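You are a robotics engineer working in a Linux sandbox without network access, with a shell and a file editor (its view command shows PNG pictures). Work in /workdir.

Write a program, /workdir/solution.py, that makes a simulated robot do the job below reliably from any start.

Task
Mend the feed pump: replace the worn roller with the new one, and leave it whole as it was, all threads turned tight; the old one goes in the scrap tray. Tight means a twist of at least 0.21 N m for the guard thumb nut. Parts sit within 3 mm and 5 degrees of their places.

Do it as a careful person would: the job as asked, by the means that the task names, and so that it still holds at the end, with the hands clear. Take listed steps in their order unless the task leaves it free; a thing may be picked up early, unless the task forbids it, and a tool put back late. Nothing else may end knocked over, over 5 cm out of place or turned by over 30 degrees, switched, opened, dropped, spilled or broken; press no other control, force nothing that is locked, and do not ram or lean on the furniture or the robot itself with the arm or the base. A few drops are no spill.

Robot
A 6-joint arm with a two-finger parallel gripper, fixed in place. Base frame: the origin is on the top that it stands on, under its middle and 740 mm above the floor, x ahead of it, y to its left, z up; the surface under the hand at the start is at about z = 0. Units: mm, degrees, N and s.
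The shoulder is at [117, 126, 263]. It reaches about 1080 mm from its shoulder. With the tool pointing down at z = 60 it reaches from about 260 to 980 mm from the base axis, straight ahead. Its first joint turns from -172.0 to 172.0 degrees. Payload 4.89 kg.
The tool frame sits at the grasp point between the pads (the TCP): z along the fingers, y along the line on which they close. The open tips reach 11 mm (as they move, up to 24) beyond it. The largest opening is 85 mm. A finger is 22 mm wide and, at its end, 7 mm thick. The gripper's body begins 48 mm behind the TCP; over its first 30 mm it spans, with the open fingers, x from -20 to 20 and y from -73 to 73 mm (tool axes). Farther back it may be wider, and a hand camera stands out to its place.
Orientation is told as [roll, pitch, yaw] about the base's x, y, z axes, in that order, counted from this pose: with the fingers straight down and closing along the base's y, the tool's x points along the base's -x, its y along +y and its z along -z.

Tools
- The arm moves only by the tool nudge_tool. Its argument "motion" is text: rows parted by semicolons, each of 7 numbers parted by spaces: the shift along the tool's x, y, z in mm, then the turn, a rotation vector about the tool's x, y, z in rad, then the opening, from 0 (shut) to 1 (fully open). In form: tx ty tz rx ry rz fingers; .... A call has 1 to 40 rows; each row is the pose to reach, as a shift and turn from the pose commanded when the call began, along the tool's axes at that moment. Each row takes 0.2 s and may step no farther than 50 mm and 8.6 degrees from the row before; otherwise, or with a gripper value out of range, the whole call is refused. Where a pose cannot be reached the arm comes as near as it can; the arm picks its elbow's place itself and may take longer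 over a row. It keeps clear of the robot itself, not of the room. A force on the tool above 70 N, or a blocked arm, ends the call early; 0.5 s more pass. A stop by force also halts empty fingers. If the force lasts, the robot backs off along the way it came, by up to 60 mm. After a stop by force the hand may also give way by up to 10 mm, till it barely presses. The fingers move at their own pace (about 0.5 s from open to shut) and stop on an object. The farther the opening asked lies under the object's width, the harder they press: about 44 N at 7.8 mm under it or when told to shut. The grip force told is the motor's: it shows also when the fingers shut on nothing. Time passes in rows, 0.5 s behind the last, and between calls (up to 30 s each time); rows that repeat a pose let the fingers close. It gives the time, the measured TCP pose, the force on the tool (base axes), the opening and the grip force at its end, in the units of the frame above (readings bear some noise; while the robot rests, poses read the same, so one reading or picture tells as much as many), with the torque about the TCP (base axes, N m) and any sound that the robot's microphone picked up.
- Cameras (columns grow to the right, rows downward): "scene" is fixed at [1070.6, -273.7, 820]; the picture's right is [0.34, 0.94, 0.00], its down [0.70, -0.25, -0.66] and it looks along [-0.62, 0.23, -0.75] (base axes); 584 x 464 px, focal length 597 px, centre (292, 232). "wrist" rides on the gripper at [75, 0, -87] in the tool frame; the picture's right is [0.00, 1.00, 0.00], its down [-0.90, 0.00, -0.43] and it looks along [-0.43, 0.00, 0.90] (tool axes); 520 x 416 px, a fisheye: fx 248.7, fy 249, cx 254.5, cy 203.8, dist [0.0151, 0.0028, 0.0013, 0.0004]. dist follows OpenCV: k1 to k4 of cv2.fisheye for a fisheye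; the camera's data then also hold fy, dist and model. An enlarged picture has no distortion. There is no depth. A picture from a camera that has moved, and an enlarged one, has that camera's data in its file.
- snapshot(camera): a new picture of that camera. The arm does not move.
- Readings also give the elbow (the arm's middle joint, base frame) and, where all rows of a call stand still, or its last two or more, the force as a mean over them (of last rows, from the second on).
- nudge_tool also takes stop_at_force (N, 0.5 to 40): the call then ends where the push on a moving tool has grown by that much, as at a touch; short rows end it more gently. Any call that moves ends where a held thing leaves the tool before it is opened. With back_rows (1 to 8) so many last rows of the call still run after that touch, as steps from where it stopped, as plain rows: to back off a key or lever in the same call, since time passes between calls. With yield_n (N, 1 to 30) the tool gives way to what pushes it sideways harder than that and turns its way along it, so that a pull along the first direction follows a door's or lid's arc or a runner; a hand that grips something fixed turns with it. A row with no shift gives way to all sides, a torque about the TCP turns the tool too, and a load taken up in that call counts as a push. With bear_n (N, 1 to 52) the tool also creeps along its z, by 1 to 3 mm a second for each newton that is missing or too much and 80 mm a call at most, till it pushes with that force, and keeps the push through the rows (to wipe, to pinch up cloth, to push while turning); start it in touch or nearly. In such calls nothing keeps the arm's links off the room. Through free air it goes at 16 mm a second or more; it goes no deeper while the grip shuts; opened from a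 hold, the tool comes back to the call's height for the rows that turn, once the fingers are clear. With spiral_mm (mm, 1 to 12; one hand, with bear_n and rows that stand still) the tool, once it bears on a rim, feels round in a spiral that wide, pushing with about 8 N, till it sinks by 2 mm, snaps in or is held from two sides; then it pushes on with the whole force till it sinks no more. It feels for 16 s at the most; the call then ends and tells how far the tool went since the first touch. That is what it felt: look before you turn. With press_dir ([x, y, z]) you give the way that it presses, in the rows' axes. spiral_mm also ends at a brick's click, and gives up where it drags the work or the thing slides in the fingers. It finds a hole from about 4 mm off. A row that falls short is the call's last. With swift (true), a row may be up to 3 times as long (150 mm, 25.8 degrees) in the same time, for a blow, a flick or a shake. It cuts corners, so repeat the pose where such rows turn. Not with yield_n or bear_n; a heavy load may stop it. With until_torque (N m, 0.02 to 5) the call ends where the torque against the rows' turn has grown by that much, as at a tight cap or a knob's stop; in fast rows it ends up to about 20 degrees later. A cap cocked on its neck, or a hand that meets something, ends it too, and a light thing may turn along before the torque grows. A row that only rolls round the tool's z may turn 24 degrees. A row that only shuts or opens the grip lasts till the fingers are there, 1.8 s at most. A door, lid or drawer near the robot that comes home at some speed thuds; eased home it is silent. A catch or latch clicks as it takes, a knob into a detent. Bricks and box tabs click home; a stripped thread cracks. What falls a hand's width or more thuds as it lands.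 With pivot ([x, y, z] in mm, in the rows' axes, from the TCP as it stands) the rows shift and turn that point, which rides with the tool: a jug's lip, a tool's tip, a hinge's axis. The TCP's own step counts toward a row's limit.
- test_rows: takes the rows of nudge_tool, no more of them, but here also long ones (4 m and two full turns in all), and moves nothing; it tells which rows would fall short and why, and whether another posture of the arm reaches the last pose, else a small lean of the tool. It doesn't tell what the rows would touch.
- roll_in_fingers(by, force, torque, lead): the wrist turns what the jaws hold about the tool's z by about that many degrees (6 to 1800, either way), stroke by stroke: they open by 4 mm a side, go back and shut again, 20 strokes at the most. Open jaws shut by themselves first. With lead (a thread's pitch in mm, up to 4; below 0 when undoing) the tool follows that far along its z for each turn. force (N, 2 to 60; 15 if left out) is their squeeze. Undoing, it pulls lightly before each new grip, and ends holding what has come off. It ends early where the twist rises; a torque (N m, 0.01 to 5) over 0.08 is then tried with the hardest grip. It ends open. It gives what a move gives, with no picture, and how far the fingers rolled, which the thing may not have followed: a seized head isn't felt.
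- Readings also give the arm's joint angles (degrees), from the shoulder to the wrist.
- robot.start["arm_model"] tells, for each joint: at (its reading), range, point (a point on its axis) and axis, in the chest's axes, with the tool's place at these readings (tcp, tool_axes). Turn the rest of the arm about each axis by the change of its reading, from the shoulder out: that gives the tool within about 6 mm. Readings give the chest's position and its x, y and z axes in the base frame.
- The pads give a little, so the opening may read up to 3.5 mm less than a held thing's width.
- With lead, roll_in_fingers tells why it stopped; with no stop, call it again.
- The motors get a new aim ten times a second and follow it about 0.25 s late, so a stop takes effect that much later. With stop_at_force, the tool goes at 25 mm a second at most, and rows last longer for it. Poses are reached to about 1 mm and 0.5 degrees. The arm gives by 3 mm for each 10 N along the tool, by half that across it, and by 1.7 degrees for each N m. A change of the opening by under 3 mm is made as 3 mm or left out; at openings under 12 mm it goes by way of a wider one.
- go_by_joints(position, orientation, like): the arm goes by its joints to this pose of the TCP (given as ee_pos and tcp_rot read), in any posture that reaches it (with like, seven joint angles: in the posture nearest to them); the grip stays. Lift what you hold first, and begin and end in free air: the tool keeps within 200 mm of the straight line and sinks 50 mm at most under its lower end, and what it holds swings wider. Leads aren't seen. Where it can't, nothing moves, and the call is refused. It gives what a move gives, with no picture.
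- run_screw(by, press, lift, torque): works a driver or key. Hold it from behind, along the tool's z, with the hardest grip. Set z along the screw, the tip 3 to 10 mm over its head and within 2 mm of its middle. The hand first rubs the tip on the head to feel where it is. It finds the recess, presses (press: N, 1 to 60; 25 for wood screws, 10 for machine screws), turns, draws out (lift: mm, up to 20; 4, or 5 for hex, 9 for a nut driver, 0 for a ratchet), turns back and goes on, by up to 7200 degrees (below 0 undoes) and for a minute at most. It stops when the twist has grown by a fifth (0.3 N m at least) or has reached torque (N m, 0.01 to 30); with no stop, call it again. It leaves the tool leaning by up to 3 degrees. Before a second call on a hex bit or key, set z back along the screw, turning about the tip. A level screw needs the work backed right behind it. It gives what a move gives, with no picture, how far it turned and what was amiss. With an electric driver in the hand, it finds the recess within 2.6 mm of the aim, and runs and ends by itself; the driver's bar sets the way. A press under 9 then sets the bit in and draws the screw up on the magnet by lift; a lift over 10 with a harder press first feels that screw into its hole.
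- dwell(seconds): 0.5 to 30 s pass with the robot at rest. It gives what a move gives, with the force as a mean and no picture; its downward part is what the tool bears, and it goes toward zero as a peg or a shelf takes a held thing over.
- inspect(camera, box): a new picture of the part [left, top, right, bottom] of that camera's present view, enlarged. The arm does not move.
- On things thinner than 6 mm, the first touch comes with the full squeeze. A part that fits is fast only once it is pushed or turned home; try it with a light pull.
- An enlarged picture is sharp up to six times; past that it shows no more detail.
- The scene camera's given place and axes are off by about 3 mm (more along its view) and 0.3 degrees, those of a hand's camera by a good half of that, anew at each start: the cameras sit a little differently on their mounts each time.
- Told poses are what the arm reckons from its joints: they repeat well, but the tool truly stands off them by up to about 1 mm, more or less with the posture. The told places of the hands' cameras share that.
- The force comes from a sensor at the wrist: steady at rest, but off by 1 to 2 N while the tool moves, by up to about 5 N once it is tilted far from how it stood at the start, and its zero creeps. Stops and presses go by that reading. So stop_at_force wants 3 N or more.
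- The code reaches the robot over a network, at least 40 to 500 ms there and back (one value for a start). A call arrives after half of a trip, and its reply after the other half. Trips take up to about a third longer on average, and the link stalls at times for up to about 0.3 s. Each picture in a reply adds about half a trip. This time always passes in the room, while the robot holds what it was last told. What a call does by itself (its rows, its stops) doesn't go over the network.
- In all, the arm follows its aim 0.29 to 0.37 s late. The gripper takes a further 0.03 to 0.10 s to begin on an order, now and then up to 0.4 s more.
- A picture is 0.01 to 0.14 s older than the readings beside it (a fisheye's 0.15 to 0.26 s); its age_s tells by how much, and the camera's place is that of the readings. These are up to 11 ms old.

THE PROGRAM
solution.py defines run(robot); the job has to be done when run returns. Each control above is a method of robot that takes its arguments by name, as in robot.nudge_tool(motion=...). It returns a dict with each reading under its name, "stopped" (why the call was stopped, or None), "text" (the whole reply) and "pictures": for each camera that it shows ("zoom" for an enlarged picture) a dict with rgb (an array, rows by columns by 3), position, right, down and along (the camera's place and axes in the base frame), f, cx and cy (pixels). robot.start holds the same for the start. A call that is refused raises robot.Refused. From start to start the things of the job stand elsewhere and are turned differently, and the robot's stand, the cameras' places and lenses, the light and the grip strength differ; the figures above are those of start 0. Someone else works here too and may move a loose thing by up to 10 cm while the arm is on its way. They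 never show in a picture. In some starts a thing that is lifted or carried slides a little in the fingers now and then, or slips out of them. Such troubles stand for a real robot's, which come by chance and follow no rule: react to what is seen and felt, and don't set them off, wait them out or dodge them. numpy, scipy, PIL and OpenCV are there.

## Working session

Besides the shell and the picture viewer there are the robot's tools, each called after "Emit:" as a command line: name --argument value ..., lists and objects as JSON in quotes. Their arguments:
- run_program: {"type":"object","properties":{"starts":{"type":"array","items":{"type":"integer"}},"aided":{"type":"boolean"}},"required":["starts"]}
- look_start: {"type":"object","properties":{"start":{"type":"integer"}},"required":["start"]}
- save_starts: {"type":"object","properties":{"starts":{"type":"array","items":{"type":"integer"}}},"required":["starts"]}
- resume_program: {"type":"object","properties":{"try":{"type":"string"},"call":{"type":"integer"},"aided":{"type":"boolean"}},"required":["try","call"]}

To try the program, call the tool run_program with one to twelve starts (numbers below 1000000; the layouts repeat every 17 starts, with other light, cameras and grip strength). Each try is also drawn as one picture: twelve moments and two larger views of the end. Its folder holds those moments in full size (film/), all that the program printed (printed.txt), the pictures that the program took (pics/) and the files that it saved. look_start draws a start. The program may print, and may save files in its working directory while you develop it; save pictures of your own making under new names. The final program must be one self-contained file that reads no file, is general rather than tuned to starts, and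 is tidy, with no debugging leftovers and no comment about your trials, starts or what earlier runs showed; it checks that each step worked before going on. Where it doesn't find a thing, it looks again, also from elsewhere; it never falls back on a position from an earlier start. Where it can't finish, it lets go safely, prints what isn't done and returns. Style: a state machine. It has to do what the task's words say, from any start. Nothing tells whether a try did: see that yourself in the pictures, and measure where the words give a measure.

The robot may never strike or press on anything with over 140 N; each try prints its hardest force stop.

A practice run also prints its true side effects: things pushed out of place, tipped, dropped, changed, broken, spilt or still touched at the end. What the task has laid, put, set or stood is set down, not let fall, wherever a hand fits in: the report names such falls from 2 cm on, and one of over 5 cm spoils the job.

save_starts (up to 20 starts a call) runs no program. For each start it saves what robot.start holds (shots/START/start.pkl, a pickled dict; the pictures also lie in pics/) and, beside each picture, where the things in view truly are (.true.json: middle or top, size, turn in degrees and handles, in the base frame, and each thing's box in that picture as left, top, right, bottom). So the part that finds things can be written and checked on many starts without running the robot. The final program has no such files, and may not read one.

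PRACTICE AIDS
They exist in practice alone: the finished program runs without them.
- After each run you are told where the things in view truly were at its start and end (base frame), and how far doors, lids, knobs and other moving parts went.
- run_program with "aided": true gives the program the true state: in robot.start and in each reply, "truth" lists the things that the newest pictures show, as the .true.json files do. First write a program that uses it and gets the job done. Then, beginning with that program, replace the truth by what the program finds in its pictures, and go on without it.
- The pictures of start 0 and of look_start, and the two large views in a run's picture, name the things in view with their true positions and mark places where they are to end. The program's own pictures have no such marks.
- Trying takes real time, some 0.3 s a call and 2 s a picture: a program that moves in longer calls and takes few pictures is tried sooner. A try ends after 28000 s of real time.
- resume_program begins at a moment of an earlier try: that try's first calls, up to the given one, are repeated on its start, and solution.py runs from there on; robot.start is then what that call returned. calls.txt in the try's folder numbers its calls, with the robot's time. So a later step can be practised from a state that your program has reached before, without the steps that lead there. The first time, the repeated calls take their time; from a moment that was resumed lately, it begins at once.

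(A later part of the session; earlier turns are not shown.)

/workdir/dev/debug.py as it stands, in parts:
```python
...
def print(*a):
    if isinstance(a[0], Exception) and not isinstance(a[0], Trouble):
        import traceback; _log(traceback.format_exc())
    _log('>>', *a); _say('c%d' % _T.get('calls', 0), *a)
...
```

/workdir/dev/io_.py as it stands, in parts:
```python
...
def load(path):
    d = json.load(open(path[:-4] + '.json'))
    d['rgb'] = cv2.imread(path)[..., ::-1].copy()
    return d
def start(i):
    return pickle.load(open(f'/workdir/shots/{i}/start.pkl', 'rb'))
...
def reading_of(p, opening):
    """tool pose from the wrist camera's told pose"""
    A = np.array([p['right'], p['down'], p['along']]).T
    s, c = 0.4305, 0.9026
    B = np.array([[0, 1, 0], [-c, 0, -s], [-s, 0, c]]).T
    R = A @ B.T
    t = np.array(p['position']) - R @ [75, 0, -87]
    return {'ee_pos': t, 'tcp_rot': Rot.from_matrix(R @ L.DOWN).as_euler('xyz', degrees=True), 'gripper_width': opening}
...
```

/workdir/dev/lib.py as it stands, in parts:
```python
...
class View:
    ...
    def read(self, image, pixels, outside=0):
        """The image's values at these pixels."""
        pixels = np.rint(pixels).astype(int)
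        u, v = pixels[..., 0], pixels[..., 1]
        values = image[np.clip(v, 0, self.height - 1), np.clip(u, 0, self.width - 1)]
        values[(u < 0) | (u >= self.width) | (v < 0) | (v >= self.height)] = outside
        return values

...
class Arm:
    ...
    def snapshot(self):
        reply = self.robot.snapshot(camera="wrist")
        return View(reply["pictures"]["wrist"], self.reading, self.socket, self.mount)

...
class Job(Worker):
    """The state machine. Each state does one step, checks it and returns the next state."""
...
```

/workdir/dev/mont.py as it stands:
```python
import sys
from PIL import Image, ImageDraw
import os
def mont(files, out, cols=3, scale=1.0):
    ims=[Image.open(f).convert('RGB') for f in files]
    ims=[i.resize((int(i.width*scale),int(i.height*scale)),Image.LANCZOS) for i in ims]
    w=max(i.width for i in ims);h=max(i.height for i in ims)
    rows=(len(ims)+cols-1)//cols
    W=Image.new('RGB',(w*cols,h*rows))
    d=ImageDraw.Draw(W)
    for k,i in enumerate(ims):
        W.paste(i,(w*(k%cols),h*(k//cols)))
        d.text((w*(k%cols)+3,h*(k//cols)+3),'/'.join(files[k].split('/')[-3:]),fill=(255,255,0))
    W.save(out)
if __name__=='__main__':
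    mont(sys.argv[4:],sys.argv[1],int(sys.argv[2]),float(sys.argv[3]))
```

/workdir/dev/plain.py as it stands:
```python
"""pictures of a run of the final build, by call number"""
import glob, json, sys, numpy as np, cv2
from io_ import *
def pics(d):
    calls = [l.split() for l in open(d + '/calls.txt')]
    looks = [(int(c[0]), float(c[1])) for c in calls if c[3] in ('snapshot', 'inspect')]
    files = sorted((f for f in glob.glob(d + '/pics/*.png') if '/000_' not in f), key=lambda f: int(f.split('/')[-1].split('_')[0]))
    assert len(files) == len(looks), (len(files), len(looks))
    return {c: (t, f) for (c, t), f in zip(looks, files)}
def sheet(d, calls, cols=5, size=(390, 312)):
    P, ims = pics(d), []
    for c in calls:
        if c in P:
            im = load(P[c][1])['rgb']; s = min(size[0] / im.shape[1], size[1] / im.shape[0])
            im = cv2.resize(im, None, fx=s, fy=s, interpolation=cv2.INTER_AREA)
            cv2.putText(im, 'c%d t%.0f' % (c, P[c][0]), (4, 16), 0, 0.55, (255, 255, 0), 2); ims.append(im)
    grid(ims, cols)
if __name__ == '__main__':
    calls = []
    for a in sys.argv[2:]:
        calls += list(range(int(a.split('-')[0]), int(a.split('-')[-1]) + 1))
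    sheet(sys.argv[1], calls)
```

View /tmp/m.png

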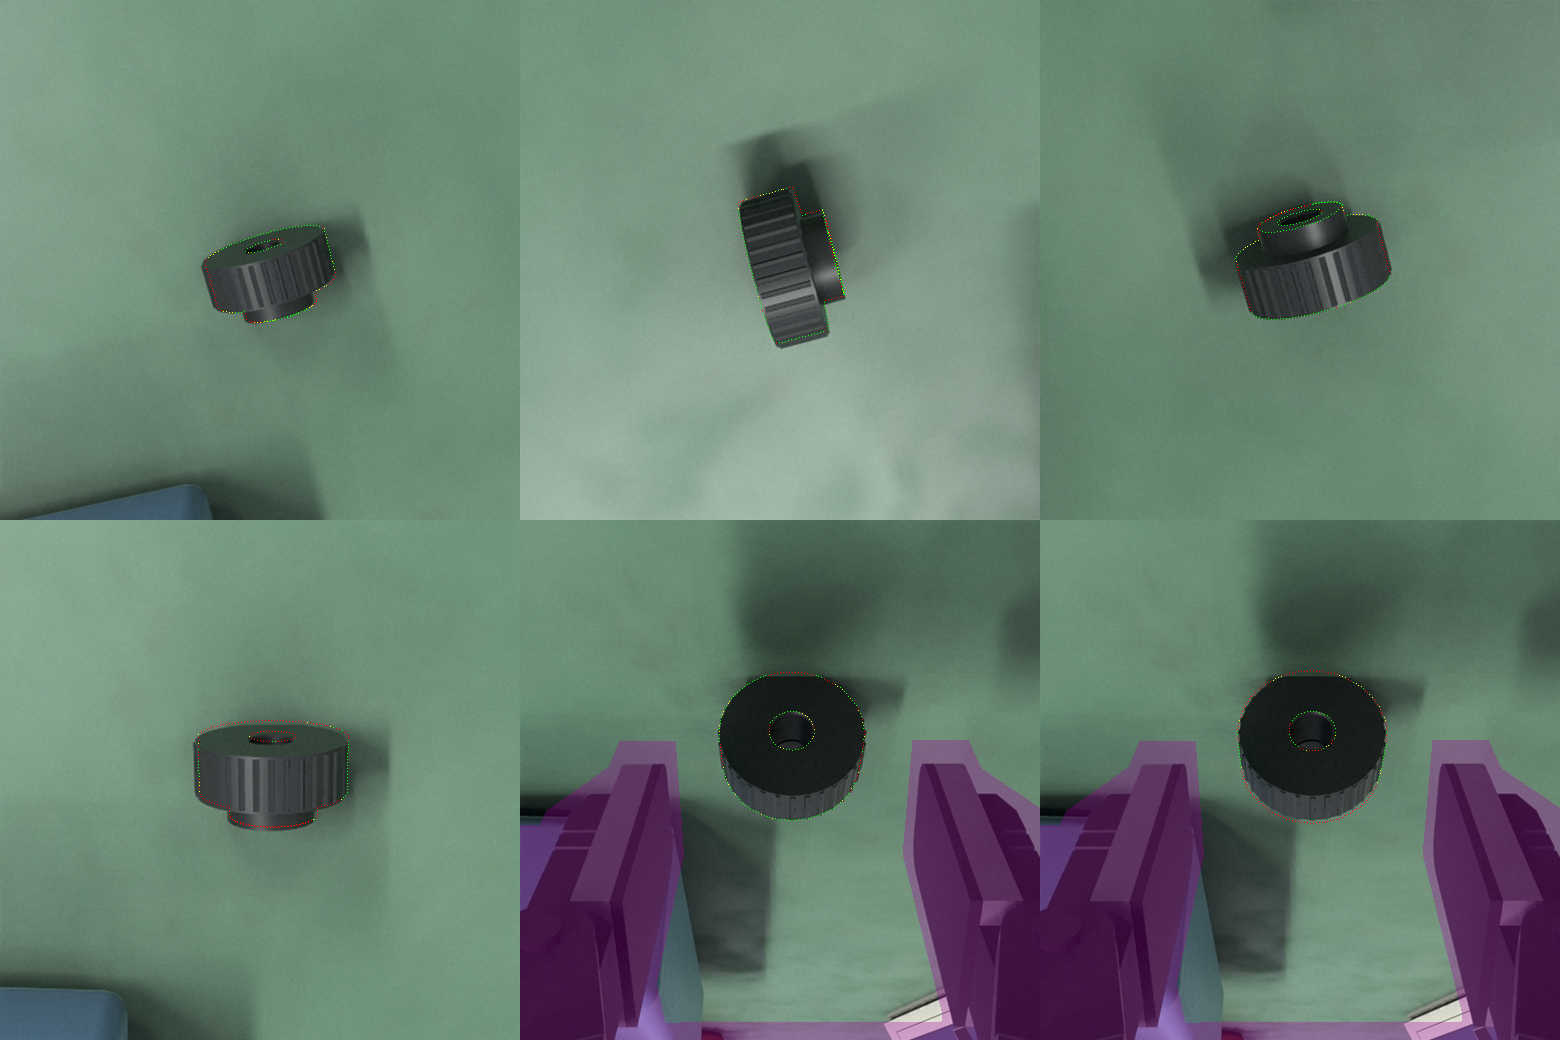

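```bash
cd /workdir; cat > solution.py <<'EOF'
import json
def run(robot):
    s = robot.start
    print(s['ee_pos'], s['tcp_rot'], s['gripper_width'], s['grip_force'], s['contact_force'])
    r = robot.inspect(camera='wrist', box=[150, 160, 360, 370])
    for t in r.get('truth', []): print({k: v for k, v in t.items() if k in ('name', 'centre', 'yaw', 'tilt', 'size')})
    r = robot.snapshot(camera='scene')
EOF
```

```text
(no output)
```

Emit:
resume_program --try "039_start3085" --call 486 --aided true

```text
start 3085: the program ran to its end; ended at 776 s after 2 calls; force stops 0; side effects: hp nut1 is still touched; picture: runs/040_start3085/film.png
truly, at the start (base frame, mm): feed pump drive middle [608.0, -243.0, 69.0], turned -3.0 degrees; roller middle [609.0, -222.0, 73.0], turned -3.0 degrees; roller middle [589.0, -252.0, 73.0], turned -3.0 degrees; roller middle [247.0, -315.0, 13.0], turned -167.0 degrees; rotor spider middle [608.0, -238.0, 97.0], turned -3.0 degrees; rotor guard middle [608.0, -243.0, 125.0], turned -3.0 degrees; guard thumb nut middle [542.0, -239.0, 128.0], turned -3.0 degrees; guard thumb nut middle [674.0, -247.0, 128.0], turned -3.0 degrees; worn roller middle [625.0, -255.0, 73.0], turned -3.0 degrees; scrap tray inside top [877.0, -256.0, 4.0], turned -35.0 degrees; feed pump leaflet middle [641.0, 81.0, 133.0], turned -21.0 degrees
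truly, at the end (base frame, mm): feed pump drive middle [608.0, -243.0, 69.0], turned -3.0 degrees; roller middle [609.0, -222.0, 73.0], turned -3.0 degrees; roller middle [589.0, -253.0, 73.0], turned -3.0 degrees; roller middle [625.0, -255.0, 73.0], turned 57.0 degrees; rotor spider middle [608.0, -238.0, 97.0], turned -3.0 degrees; rotor guard middle [608.0, -244.0, 125.0], turned -4.0 degrees; guard thumb nut middle [542.0, -239.0, 128.0], turned -176.0 degrees; guard thumb nut middle [470.0, -135.0, 14.0], turned 89.0 degrees; worn roller middle [877.0, -256.0, 17.0], turned 3.0 degrees; scrap tray inside top [877.0, -256.0, 4.0], turned -35.0 degrees; feed pump leaflet middle [641.0, 81.0, 133.0], turned -21.0 degrees; scrap tray middle [877.0, -256.0, 15.0], turned -35.0 degrees
[449.1, -135.3, 28.7] [-0.1, -30.1, -0.4] 27.5 39.1 [0.2, -1.0, 0.4]
{'name': 'feed pump drive', 'centre': [608.0, -243.0, 69.0], 'size': [190.0, 140.0, 137.0], 'yaw': -3.0, 'tilt': 0}
{'name': 'roller', 'centre': [609.0, -222.0, 73.0], 'size': [20.0, 20.0, 26.0], 'yaw': -3.0, 'tilt': 0}
{'name': 'roller', 'centre': [589.0, -253.0, 73.0], 'size': [20.0, 20.0, 26.0], 'yaw': -3.0, 'tilt': 0}
{'name': 'roller', 'centre': [625.0, -255.0, 73.0], 'size': [20.0, 20.0, 26.0], 'yaw': 57.0, 'tilt': 0}
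{'name': 'rotor spider', 'centre': [608.0, -238.0, 97.0], 'size': [52.0, 47.0, 22.0], 'yaw': -3.0, 'tilt': 0}
{'name': 'rotor guard', 'centre': [608.0, -244.0, 125.0], 'size': [164.0, 58.0, 25.0], 'yaw': -4.0, 'tilt': 0}
{'name': 'guard thumb nut', 'centre': [542.0, -239.0, 128.0], 'size': [30.0, 30.0, 16.0], 'yaw': -176.0, 'tilt': 0}
{'name': 'guard thumb nut', 'centre': [470.0, -135.0, 14.0], 'size': [30.0, 30.0, 16.0], 'yaw': 89.0, 'tilt': 90}
{'name': 'worn roller', 'centre': [877.0, -256.0, 17.0], 'size': [20.0, 20.0, 26.0], 'yaw': 3.0, 'tilt': 0}
{'name': 'scrap tray inside', 'size': [120.0, 90.0], 'yaw': -35.0}
{'name': 'feed pump leaflet', 'centre': [641.0, 81.0, 133.0], 'size': [420.0, 193.0, 265.0], 'yaw': -21.0, 'tilt': 0}
{'name': 'scrap tray', 'centre': [877.0, -256.0, 15.0], 'size': [130.0, 100.0, 30.0], 'yaw': -35.0, 'tilt': 0}
```

```bash
cd /workdir; cp keep/v023.py solution.py; ls -dt runs/* | head -2
```

```text
runs/040_start3085
runs/039_start3079
```

```bash
cd /workdir; ls runs/040_start3085/pics | tail -8; python3 dev/mont.py /tmp/m.png 2 1.3 $(ls runs/040_start3085/pics/*zoom.png | tail -1) $(ls runs/040_start3085/pics/*scene.png | tail -1); cat $(ls runs/040_start3085/pics/*zoom.json | tail -1); echo; cat runs/039_start3085/pics/000_wrist.json; python3 - <<'EOF'
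import sys; sys.path.insert(0,'/workdir/dev')
from plain import *
P=pics('/workdir/runs/039_start3085')
for c in (483,): print(open(P[c][1][:-4]+'.json').read())
EOF
```

```text
537_zoom.json
537_zoom.png
538_scene.json
538_scene.png
{"position": [339.0, -134.8, 65.2], "right": [0.0073, 1.0, -0.0011], "down": [0.565, -0.0033, 0.8251], "along": [0.8251, -0.0066, -0.565], "f": 490.3, "cx": 258.4, "cy": 100.3, "age_s": 0.205}
{"position": [338.7, 122.5, 493.5], "right": [0.0028, 1.0, -0.0049], "down": [0.9042, -0.0005, 0.4271], "along": [0.4271, -0.0056, -0.9042], "f": 248.7, "cx": 254.5, "cy": 203.8, "fy": 249.0, "dist": [0.0151, 0.0028, 0.0013, 0.0004], "model": "fisheye", "age_s": 0.195}{"position": [328.6, -132.2, 91.0], "right": [0.0249, 0.9997, -0.0011], "down": [0.5649, -0.0131, 0.8251], "along": [0.8248, -0.0211, -0.565], "f": 746.6, "cx": 261.7, "cy": 176.5, "age_s": 0.186}
```

View /tmp/m.png

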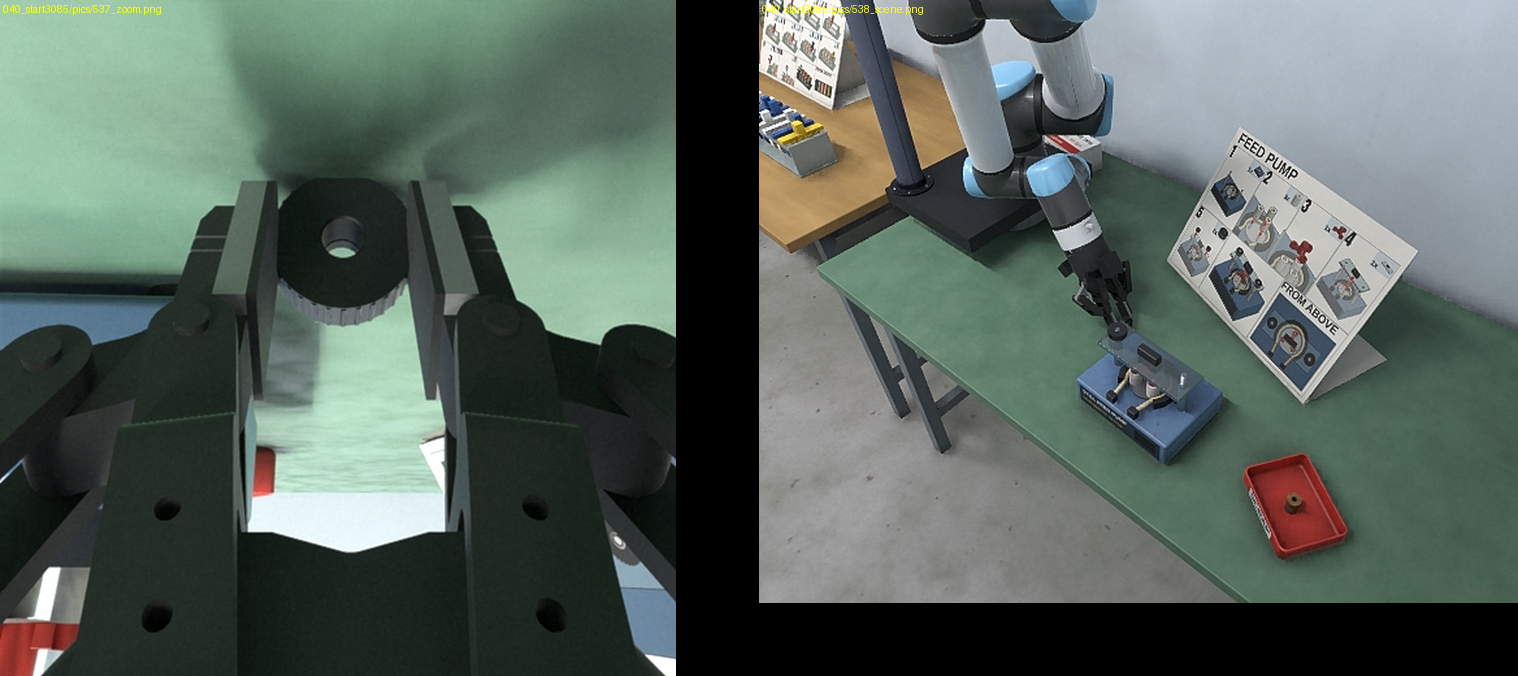

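View /workdir/runs/039_start3086/film.png

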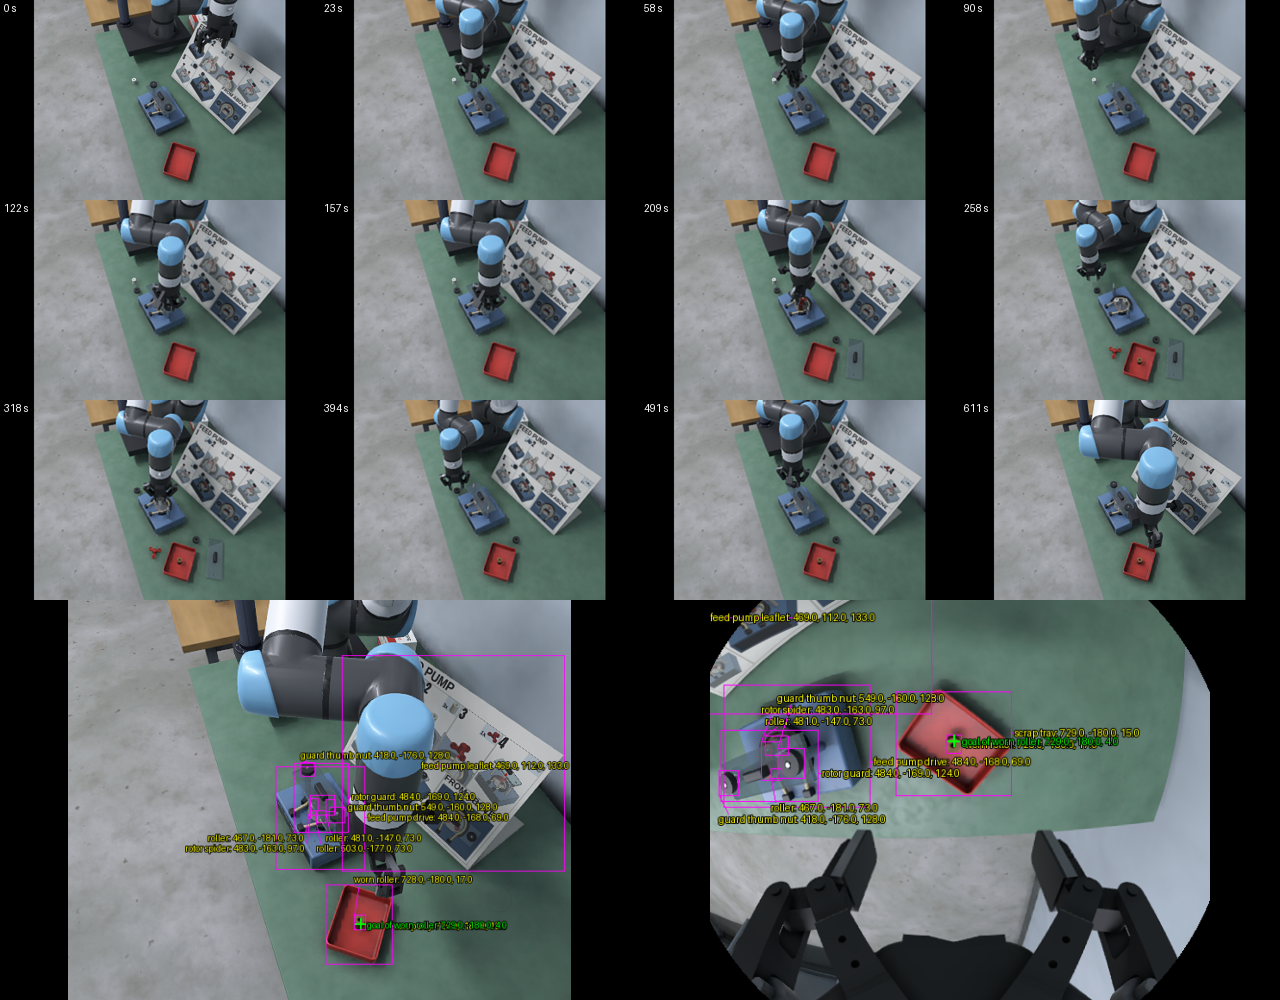

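```bash
cd /workdir; ls dev; cat dev/drops.py; awk '{printf "%s:%s:%s ", $1,$2,substr($4,1,1)} END {print ""}' runs/039_start3086/calls.txt
```

```text
base.py
build.sh
combs.py
debug.py
dims.py
dims2.py
drops.py
drp.py
elb.py
giveup.py
io_.py
lg.sh
lib.py
lint.py
mont.py
ortho.py
pin.py
plain.py
rect.py
seat.py
sub.py
t1.py
t2.py
tray.py
walls.py
worn.py


# ======== drop practice
import random as _random
_D = dict(left=Counter(), fuse=None, rng=None)
_PER = 2
def _drop_call(s, **k):
    job = _T.get('job')
    if _D['rng'] is None:
        _D['rng'] = _random.Random(str(s.start['ee_pos']) + str(float(np.asarray(s.start['pictures']['scene']['rgb']).mean())) + 'a')
    rng = _D['rng']
    held = job is not None and job.in_hand is not None and not job.part.fitted and job.arm.opening == 0
    if not held:
        _D['fuse'] = None
        return _Spy.__getattr__(s, 'nudge_tool')(**k)
    key = (job.part.name, job.part in job.to_remove)
    if _D['fuse'] is None:
        _D['fuse'] = 1e9
        if tilt_of(job.in_hand) > 176 and _D['left'][key] < _PER:
            _D['left'][key] += 1
            if rng.random() < 0.65: _D['fuse'] = rng.uniform(0.6, 4.5)
    rows = k['motion'].split('; ')
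    if _D['fuse'] > 0.2 * len(rows):
        _D['fuse'] -= 0.2 * len(rows) + 0.6
        return _Spy.__getattr__(s, 'nudge_tool')(**k)
    n = max(0, int(_D['fuse'] / 0.2))
    rows = (rows + rows[-1:] * 3)[:min(n + 3, 40)]
    rows = rows[:n] + [r.rsplit(' ', 1)[0] + ' %.3f' % ((job.part.width + 7) / 85) for r in rows[n:]]
    _D['fuse'] = None
    _log('DROP', key)
    r = dict(_Spy.__getattr__(s, 'nudge_tool')(motion='; '.join(rows)))
    r['stopped'] = 'the held thing left the tool'
    return r
_Spy.nudge_tool = _drop_call
_gu = Job.give_up
def _give_up(self):
    part = self.part
    _log('LOST', part and part.name)
    if part is None or part is self.guard or part.fitted or _D.setdefault('lost', Counter())[part] > 0: return _gu(self)
    _D['lost'][part] += 1
    if self.in_hand is not None:
        try: self.put_down()
        except Exception: return _gu(self)
    part.pose = None
    self.to_remove = [p for p in self.to_remove if p is not part]; self.to_fit = [p for p in self.to_fit if p is not part]
    return self.choose
Job.give_up = _give_up
_fa = Job.find_again
def _find_again(self):
    _D['n'] = _D.get('n', 0) + 1
    if _D['n'] > 1:
        _D['n'] = 0
        return self.give_up
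    r = _fa(self)
    if r == self.choose:
        _D['n'] = 0
        t = self.sought
        _log('FOUND', t.name, (apply(t.pose, t.middle) if t in self.parts else t.pose[:3, 3]).round(1), 'tilt %.0f yaw %.0f' % (tilt_of(t.pose), yaw_of(t.pose)))
    return r
Job.find_again = _find_again
MOST_VISITS = 14
1:1.1:t 2:3.2:n 3:3.4:s 4:3.6:i 5:6.0:i 6:6.5:t 7:8.5:n 8:8.6:s 9:8.8:i 10:9.1:t 11:11.4:n 12:11.6:s 13:13.9:n 14:14.0:i 15:16.5:n 16:16.6:i 17:18.9:n 18:19.0:i 19:21.0:n 20:21.1:i 21:23.0:n 22:23.1:i 23:24.4:n 24:26.0:n 25:27.1:n 26:31.3:n 27:40.1:n 28:49.1:n 29:57.9:n 30:66.7:n 31:75.5:n 32:84.2:n 33:85.6:n 34:86.7:t 35:89.5:n 36:89.7:s 37:91.4:n 38:91.6:i 39:93.0:n 40:95.2:n 41:96.3:n 42:97.5:n 43:102.3:n 44:102.4:i 45:104.3:n 46:104.5:i 47:105.7:n 48:107.4:n 49:109.2:n 50:113.4:n 51:122.2:n 52:130.9:n 53:139.7:n 54:148.5:n 55:157.2:n 56:166.0:n 57:167.4:n 58:168.4:t 59:170.6:n 60:170.7:s 61:172.5:n 62:172.7:i 63:174.2:n 64:176.2:n 65:177.4:n 66:178.6:n 67:178.9:t 68:182.7:n 69:182.8:i 70:184.7:n 71:184.9:i 72:186.2:n 73:187.8:n 74:189.0:n 75:190.9:n 76:192.0:t 77:194.8:n 78:195.0:s 79:196.8:n 80:196.8:i 81:198.3:n 82:200.6:n 83:201.7:n 84:202.9:n 85:203.1:t 86:206.7:n 87:206.8:i 88:208.8:n 89:208.9:i 90:210.3:n 91:211.9:n 92:213.1:n 93:214.5:n 94:215.3:t 95:217.9:n 96:218.0:s 97:219.8:n 98:219.9:i 99:221.9:n 100:224.1:n 101:225.2:n 102:226.4:n 103:229.2:n 104:229.3:i 105:229.6:i 106:229.9:t 107:231.9:n 108:232.0:i 109:234.0:n 110:234.3:i 111:235.5:n 112:237.1:n 113:238.3:n 114:240.7:n 115:240.9:t 116:243.5:n 117:243.6:i 118:245.3:n 119:245.4:i 120:245.6:i 121:247.1:n 122:249.3:n 123:250.5:n 124:251.7:n 125:252.1:t 126:255.9:n 127:256.1:s 128:256.3:i 129:258.3:n 130:258.4:i 131:258.7:t 132:262.0:n 133:262.1:s 134:262.5:i 135:263.1:i 136:263.6:i 137:264.1:i 138:266.6:n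 139:266.7:i 140:269.2:n 141:269.4:i 142:271.8:n 143:272.0:i 144:273.9:t 145:274.0:t 146:274.1:t 147:274.3:t 148:274.4:t 149:274.6:t 150:274.7:t 151:274.8:t 152:275.0:t 153:275.1:t 154:275.3:t 155:275.4:t 156:275.6:t 157:275.7:t 158:275.9:t 159:276.0:t 160:276.2:t 161:276.3:t 162:276.4:t 163:276.7:t 164:276.8:t 165:277.0:t 166:277.1:t 167:277.5:t 168:279.1:n 169:279.2:s 170:279.5:i 171:281.9:n 172:282.0:i 173:283.3:n 174:285.3:n 175:286.5:n 176:287.4:t 177:291.2:n 178:291.3:s 179:292.4:t 180:294.5:n 181:294.6:s 182:296.4:n 183:296.5:i 184:298.0:n 185:300.1:n 186:301.3:n 187:302.4:n 188:302.6:t 189:305.4:n 190:305.5:s 191:305.8:i 192:307.8:n 193:307.9:i 194:309.2:n 195:310.8:n 196:312.0:n 197:312.2:t 198:316.4:n 199:316.5:i 200:317.9:n 201:318.0:i 202:318.4:i 203:319.7:n 204:323.4:n 205:324.6:n 206:325.8:n 207:325.9:i 208:326.2:t 209:329.0:n 210:329.2:s 211:329.4:i 212:331.6:n 213:331.7:i 214:333.2:n 215:334.3:n 216:335.9:n 217:337.1:n 218:337.3:t 219:340.1:n 220:340.2:i 221:341.8:n 222:341.9:i 223:343.0:i 224:344.3:n 225:345.8:n 226:345.9:i 227:348.0:n 228:349.2:n 229:349.3:i 230:351.3:n 231:352.5:n 232:352.6:i 233:354.7:n 234:354.8:i 235:355.9:i 236:357.2:n 237:358.9:n 238:359.0:i 239:360.9:n 240:362.5:n 241:363.7:n 242:364.9:n 243:365.0:i 244:365.3:t 245:368.4:n 246:368.5:s 247:368.7:i 248:370.9:n 249:371.0:i 250:372.3:n 251:373.9:n 252:375.1:n 253:375.3:t 254:378.7:n 255:378.8:i 256:380.4:n 257:380.5:i 258:380.8:i 259:382.2:n 260:385.4:n 261:386.6:n 262:387.7:n 263:387.8:i 264:388.2:t 265:390.4:n 266:390.4:s 267:390.7:i 268:392.9:n 269:393.1:i 270:394.3:n 271:395.9:n 272:397.1:n 273:401.0:n 274:401.1:i 275:402.5:n 276:402.6:i 277:403.1:i 278:404.4:n 279:405.8:n 280:405.9:i 281:407.5:n 282:407.6:i 283:409.1:n 284:409.2:i 285:409.6:i 286:411.0:n 287:412.5:n 288:412.6:i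 289:414.1:n 290:414.2:i 291:415.7:n 292:415.8:i 293:416.2:i 294:417.6:n 295:419.0:n 296:419.1:i 297:420.6:n 298:420.8:i 299:422.2:n 300:422.4:i 301:422.8:i 302:424.1:n 303:425.6:n 304:425.7:i 305:427.3:n 306:427.4:i 307:428.9:n 308:429.0:i 309:429.4:i 310:430.7:n 311:432.8:n 312:433.9:n 313:437.7:n 314:443.1:n 315:447.7:n 316:453.5:n 317:458.0:n 318:463.8:n 319:468.1:n 320:473.8:n 321:478.4:n 322:484.2:n 323:490.8:n 324:496.6:n 325:501.1:n 326:502.1:n 327:503.1:n 328:504.1:n 329:505.1:n 330:506.2:n 331:507.4:n 332:507.5:i 333:507.8:t 334:510.4:n 335:510.5:s 336:510.7:i 337:513.0:n 338:513.1:i 339:514.4:n 340:515.9:n 341:517.8:n 342:522.2:n 343:522.3:i 344:523.7:n 345:523.8:i 346:524.3:i 347:525.7:n 348:527.2:n 349:527.3:i 350:528.9:n 351:529.0:i 352:530.5:n 353:530.6:i 354:531.1:i 355:532.4:n 356:534.5:n 357:535.7:n 358:539.6:n 359:545.0:n 360:548.7:n 361:554.5:n 362:559.9:n 363:565.6:n 364:571.8:n 365:577.2:n 366:582.2:n 367:588.0:n 368:592.2:n 369:597.6:n 370:601.0:n 371:602.0:n 372:603.1:n 373:604.3:n 374:604.5:i 375:606.4:n 376:606.5:i 377:609.2:n 378:609.3:i 379:609.6:i 380:610.8:n 
```

```bash
cd /workdir; ls runs/039_start3086/film; python3 - <<'EOF'
import sys,glob; sys.path.insert(0,'/workdir/dev')
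from plain import *
fs=sorted(glob.glob('/workdir/runs/039_start3086/film/*.png'))
ims=[cv2.imread(f)[...,::-1] for f in fs]
print([i.shape for i in ims][:2])
a=ims[0]
for f,i in zip(fs,ims):
    if i.shape!=a.shape: continue
    h,w=a.shape[:2]; box=(slice(int(.4*h),int(.62*h)),slice(int(.76*w),int(.95*w)))
    s,_=cv2.phaseCorrelate(np.float32(a[box].mean(2)),np.float32(i[box].mean(2))); print(f[-14:],np.round(s,2))
P=pics('/workdir/runs/039_start3086')
print(open('/workdir/runs/039_start3086/pics/000_wrist.json').read())
for c in P:
    if 120<c<200:
        r=reading_of(load(P[c][1]),0); print(c,P[c][0],r['ee_pos'].round(),r['tcp_rot'].round())
EOF
```

```text
00_0s.png
01_23s.png
02_58s.png
03_90s.png
04_122s.png
05_157s.png
06_209s.png
07_258s.png
08_318s.png
09_394s.png
10_491s.png
11_611s.png
[(400, 640, 3), (400, 640, 3)]
film/00_0s.png [0.5 0. ]
ilm/01_23s.png [1.08 0.82]
ilm/02_58s.png [1.08 0.82]
ilm/03_90s.png [1.09 0.82]
lm/04_122s.png [1.1  0.82]
lm/05_157s.png [1.1  0.82]
lm/06_209s.png [1.1  0.82]
lm/07_258s.png [1.07 0.83]
lm/08_318s.png [1.1  0.82]
lm/09_394s.png [1.09 0.83]
lm/10_491s.png [1.09 0.82]
lm/11_611s.png [1.15 0.8 ]
{"position": [405.4, 32.3, 405.3], "right": [-0.0028, 1.0, -0.0027], "down": [0.9028, 0.0037, 0.4301], "along": [0.4301, -0.0012, -0.9028], "f": 248.7, "cx": 254.5, "cy": 203.8, "fy": 249.0, "dist": [0.0151, 0.0028, 0.0013, 0.0004], "model": "fisheye", "age_s": 0.182}
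127 256.1 [ 270. -233.  191.] [ -0.   8. -15.]
128 256.3 [ 270. -233.  191.] [ -0.   8. -15.]
130 258.4 [ 279. -234.   57.] [ -0.   8. -15.]
133 262.1 [ 370. -226.  379.] [ -0.   0. -41.]
134 262.5 [ 370. -226.  379.] [ -0.   0. -41.]
135 263.1 [ 370. -226.  379.] [ -0.   0. -41.]
136 263.6 [ 370. -226.  379.] [ -0.   0. -41.]
137 264.1 [ 370. -226.  379.] [ -0.   0. -41.]
139 266.7 [ 243. -295.  249.] [ -0.   0. -61.]
141 269.4 [ 239. -265.  199.] [  -0.   -0. -151.]
143 272.0 [ 239. -266.  199.] [ -0.   0. 119.]
169 279.2 [ 239. -259.  191.] [  0.  -0. 138.]
170 279.5 [ 239. -260.  191.] [ -0.  -0. 138.]
172 282.0 [ 239. -202.   55.] [  0. -24. 138.]
178 291.3 [ 634. -112.  192.] [   0.  -24. -150.]
181 294.6 [ 598. -305.  191.] [   0.  -24. -165.]
183 296.5 [ 598. -304.   68.] [  -0.  -24. -165.]
190 305.5 [ 595. -306.  192.] [  -0.    0. -180.]
191 305.8 [ 595. -306.  191.] [  -0.    0. -180.]
193 307.9 [ 595. -306.   55.] [  -0.   -0. -180.]
199 316.5 [ 504. -176.  191.] [ -0.   0. -23.]
```

```bash
cd /workdir; cat dev/lib.py > solution.py; cat >> solution.py <<'EOF'


class Spy:
    def __init__(s, r): s._r = r; s.start = r.start
    def show(s, r):
        q = s._r.snapshot(camera='scene')
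        print(r['clock'], r['ee_pos'], r['tcp_rot'], r['elbow'], r['joint angles'], [(t['centre'], t['yaw']) for t in q['truth'] if 'leaflet' in t['name']])
    def __getattr__(s, name):
        f = getattr(s._r, name)
        def call(**k):
            r = f(**k)
            if name == 'nudge_tool': s.show(r)
            return r
        return call
def run(robot):
    spy = Spy(robot)
    print(robot.start['chest position'], robot.start['arm_model']['point'][0])
    spy.show(robot.start)
    spy.show(robot.dwell(seconds=3))
    job = Job(spy)
    state = job.guess
    for _ in range(3): state = state()
EOF
```

```text
(no output)
```

Emit:
resume_program --try "039_start3086" --call 0 --aided true

```text
refused: call: 1 to 380 in that try
```

```bash
cd /workdir; cp solution.py dev/leaf_test.py; cp keep/v023.py solution.py; ls -dt runs/* | head -2
```

```text
runs/040_start3085
runs/039_start3079
```

```bash
cd /workdir; cp dev/leaf_test.py solution.py
```

```text
(no output)
```

Emit:
run_program --starts '[3086]' --aided true

```text
start 3086: the program ran to its end; ended at 24 s after 28 calls; force stops 0; side effects: none; picture: runs/041_start3086/film.png
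truly, at the start (base frame, mm): feed pump drive middle [484.0, -169.0, 69.0], turned 7.0 degrees; roller middle [481.0, -148.0, 73.0], turned 7.0 degrees; roller middle [467.0, -181.0, 73.0], turned 7.0 degrees; roller middle [270.0, -231.0, 13.0], turned -55.0 degrees; rotor spider middle [483.0, -163.0, 97.0], turned 7.0 degrees; rotor guard middle [484.0, -169.0, 125.0], turned 7.0 degrees; guard thumb nut middle [419.0, -177.0, 128.0], turned 7.0 degrees; guard thumb nut middle [550.0, -160.0, 128.0], turned 7.0 degrees; worn roller middle [503.0, -177.0, 73.0], turned 7.0 degrees; scrap tray inside top [729.0, -180.0, 4.0], turned -39.0 degrees; feed pump leaflet middle [465.0, 113.0, 133.0], turned 17.0 degrees
truly, at the end (base frame, mm): feed pump drive middle [484.0, -169.0, 69.0], turned 7.0 degrees; roller middle [481.0, -148.0, 73.0], turned 7.0 degrees; roller middle [467.0, -181.0, 73.0], turned 7.0 degrees; roller middle [270.0, -231.0, 13.0], turned -55.0 degrees; rotor spider middle [483.0, -163.0, 97.0], turned 7.0 degrees; rotor guard middle [484.0, -169.0, 125.0], turned 7.0 degrees; guard thumb nut middle [419.0, -177.0, 128.0], turned 7.0 degrees; guard thumb nut middle [550.0, -160.0, 128.0], turned 7.0 degrees; worn roller middle [503.0, -177.0, 73.0], turned 7.0 degrees; scrap tray inside top [729.0, -180.0, 4.0], turned -39.0 degrees; feed pump leaflet middle [469.0, 112.0, 133.0], turned 18.0 degrees; scrap tray middle [729.0, -180.0, 15.0], turned -39.0 degrees
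[-0.1, 0.1, 263.2] [60.0, 0.0, 0.0]
0.0 [479.9, 31.7, 318.9] [-0.1, -0.1, 0.1] [-10.1, 25.1, 680.9] [-14.2, -10.1, 0.0, 118.0, 108.0, 90.1, -14.4] [([465.0, 113.0, 133.0], 17.0)]
3.7 [480.0, 31.6, 318.9] [-0.1, -0.1, 0.1] [-10.1, 25.1, 680.9] [-14.2, -10.1, 0.0, 118.0, 108.0, 90.1, -14.4] [([465.0, 113.0, 133.0], 17.0)]
7.1 [459.5, -129.5, 380.7] [0.0, 0.1, -19.2] [-7.2, 59.1, 679.0] [-36.6, -12.1, 0.0, 110.3, 98.0, 90.0, -17.4] [([465.0, 113.0, 133.0], 17.0)]
12.5 [327.5, -295.1, 379.9] [0.0, 0.2, -19.2] [22.9, 106.9, 673.0] [-67.4, -15.4, 0.0, 112.8, 97.3, 90.2, -48.2] []
15.6 [638.5, -255.2, 379.9] [-0.1, 0.2, -19.1] [169.0, -69.9, 667.9] [-36.0, 17.7, 0.0, 78.9, 96.5, 90.1, -16.9] []
18.2 [484.3, -170.0, 250.3] [0.0, 0.1, -19.1] [63.0, 7.0, 687.8] [-38.9, -0.3, 0.0, 120.2, 119.9, 90.1, -19.7] [([469.0, 112.0, 133.0], 18.0)]
20.9 [484.2, -170.2, 200.5] [0.0, 0.2, -109.0] [88.2, -14.1, 687.1] [-39.0, 4.1, 0.0, 124.4, 128.5, 89.8, 70.0] [([469.0, 112.0, 133.0], 18.0)]
23.5 [484.1, -170.2, 200.3] [0.1, 0.1, 161.2] [88.2, -14.1, 687.1] [-38.9, 4.1, 0.0, 124.5, 128.7, 90.0, 159.9] [([469.0, 112.0, 133.0], 18.0)]
```

```bash
cd /workdir; cp keep/v023.py solution.py; ls -dt runs/* | head -2
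```

```text
runs/041_start3086
runs/040_start3085
```

```bash
cd /workdir; awk '$2>150 && $2<950 {printf "%s:%d:%s ", $1,$2,substr($4,1,1)} END {print ""}' runs/039_start3079/calls.txt
```

```text
52:153:n 53:162:n 54:171:n 55:181:n 56:190:n 57:191:n 58:193:t 59:196:n 60:196:s 61:199:n 62:199:i 63:201:n 64:204:n 65:205:n 66:207:n 67:208:t 68:211:n 69:211:i 70:214:n 71:214:i 72:216:n 73:218:n 74:220:n 75:222:n 76:224:t 77:227:n 78:228:n 79:230:n 80:231:n 81:232:t 82:234:n 83:235:s 84:236:i 85:239:i 86:242:i 87:244:i 88:246:i 89:249:i 90:251:t 91:253:n 92:254:s 93:255:i 94:258:i 95:261:i 96:264:i 97:267:i 98:269:t 99:271:n 100:272:s 101:273:i 102:276:i 103:279:i 104:282:i 105:285:i 106:287:i 107:291:n 108:292:i 109:295:n 110:295:i 111:298:n 112:298:i 113:307:n 114:308:i 115:311:n 116:312:i 117:314:n 118:315:i 119:346:t 120:351:n 121:351:s 122:352:i 123:355:i 124:357:i 125:360:i 126:362:i 127:367:n 128:367:i 129:371:n 130:371:i 131:374:n 132:375:i 133:385:n 134:385:i 135:389:n 136:390:i 137:393:n 138:394:i 139:400:t 140:404:n 141:405:s 142:406:i 143:408:i 144:411:i 145:413:i 146:416:t 147:418:n 148:419:s 149:420:i 150:422:i 151:426:i 152:429:i 153:432:i 154:436:n 155:437:i 156:440:n 157:440:i 158:443:n 159:443:i 160:450:t 161:453:n 162:454:s 163:455:i 164:458:i 165:461:i 166:464:i 167:467:i 168:469:i 169:472:t 170:474:n 171:474:s 172:475:i 173:478:i 174:481:i 175:484:i 176:486:i 177:491:n 178:491:i 179:494:n 180:495:i 181:498:n 182:498:i 183:504:t 184:508:n 185:509:s 186:510:i 187:514:i 188:516:i 189:519:i 190:522:i 191:526:n 192:526:i 193:529:n 194:530:i 195:533:n 196:533:i 197:542:n 198:542:i 199:545:n 200:546:i 201:549:n 202:549:i 203:564:t 204:569:n 205:569:s 206:570:i 207:574:i 208:577:i 209:580:i 210:582:i 211:586:i 212:589:t 213:592:n 214:592:s 215:593:i 216:596:i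 217:600:i 218:603:i 219:605:i 220:608:i 221:610:i 222:613:t 223:615:n 224:616:s 225:617:i 226:619:i 227:622:i 228:625:i 229:627:t 230:629:n 231:630:s 232:631:i 233:633:i 234:636:i 235:639:i 236:642:i 237:644:t 238:646:n 239:647:s 240:648:i 241:652:i 242:654:i 243:657:i 244:660:i 245:662:t 246:664:n 247:664:s 248:666:i 249:668:i 250:671:i 251:674:i 252:677:i 253:680:n 254:681:i 255:684:n 256:684:i 257:687:n 258:688:i 259:697:n 260:697:i 261:700:n 262:701:i 263:704:n 264:704:i 265:735:t 266:740:n 267:740:s 268:741:i 269:744:i 270:747:i 271:749:i 272:752:i 273:757:n 274:757:i 275:760:n 276:761:i 277:764:n 278:764:i 279:772:t 280:775:n 281:775:s 282:776:i 283:779:n 284:780:i 285:781:n 286:784:n 287:785:n 288:787:t 289:790:n 290:790:s 291:793:n 292:793:i 293:795:n 294:797:n 295:799:n 296:801:n 297:801:t 298:806:n 299:806:i 300:809:n 301:809:i 302:811:n 303:813:n 304:815:n 305:817:n 306:818:t 307:821:n 308:821:s 309:824:n 310:824:i 311:827:n 312:829:n 313:831:n 314:832:n 315:836:n 316:836:i 317:837:i 318:838:t 319:840:n 320:840:i 321:843:n 322:844:i 323:846:n 324:848:n 325:849:n 326:852:n 327:853:t 328:856:n 329:856:i 330:858:n 331:859:i 332:860:i 333:862:n 334:864:n 335:866:n 336:867:n 337:868:t 338:869:t 339:869:t 340:870:t 341:870:t 342:871:t 343:872:t 344:876:n 345:877:s 346:877:i 347:880:n 348:881:i 349:883:n 350:885:n 351:887:n 352:888:t 353:891:n 354:892:s 355:894:n 356:895:i 357:897:n 358:899:n 359:901:n 360:902:n 361:903:t 362:906:n 363:907:s 364:908:i 365:910:n 366:911:i 367:913:n 368:915:n 369:916:n 370:917:t 371:921:n 372:922:i 373:924:n 374:925:i 375:926:i 376:927:n 377:932:n 378:933:n 379:935:n 380:935:i 381:936:t 382:940:n 383:941:s 384:942:i 385:944:n 386:945:i 387:947:n 388:949:n 
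```

View /workdir/runs/039_start3079/film.png

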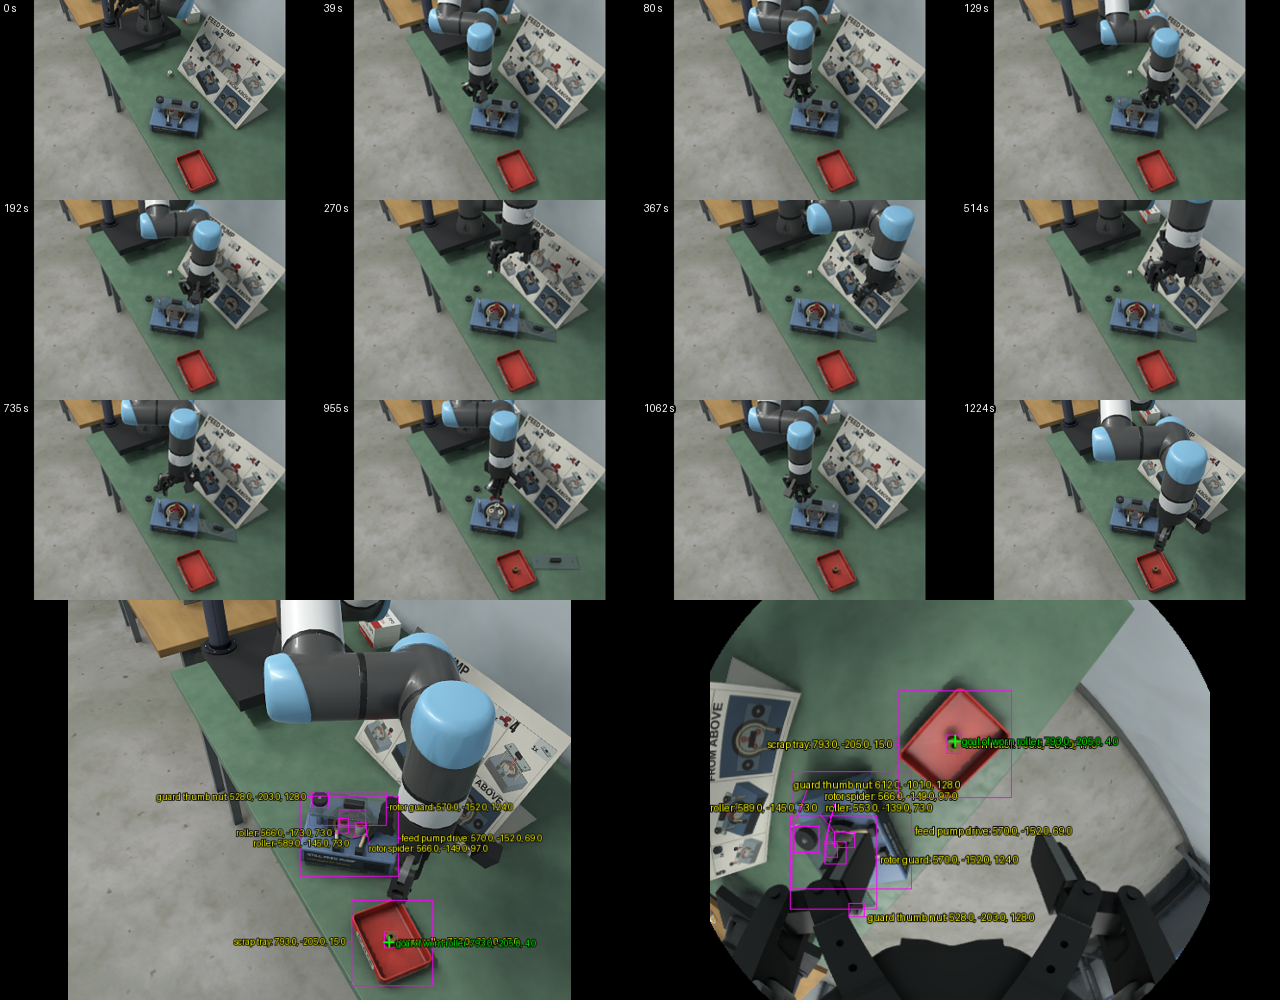

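```bash
cd /workdir/dev; python3 - <<'EOF'
from plain import *
sheet('../runs/039_start3079', [83,84,85,86,108,110,112,114,116,118,121,122,128,130,132,134,136,138,155,157,159,267,274,276,278], cols=7, size=(270,270))
EOF
```

```text
(no output)
```

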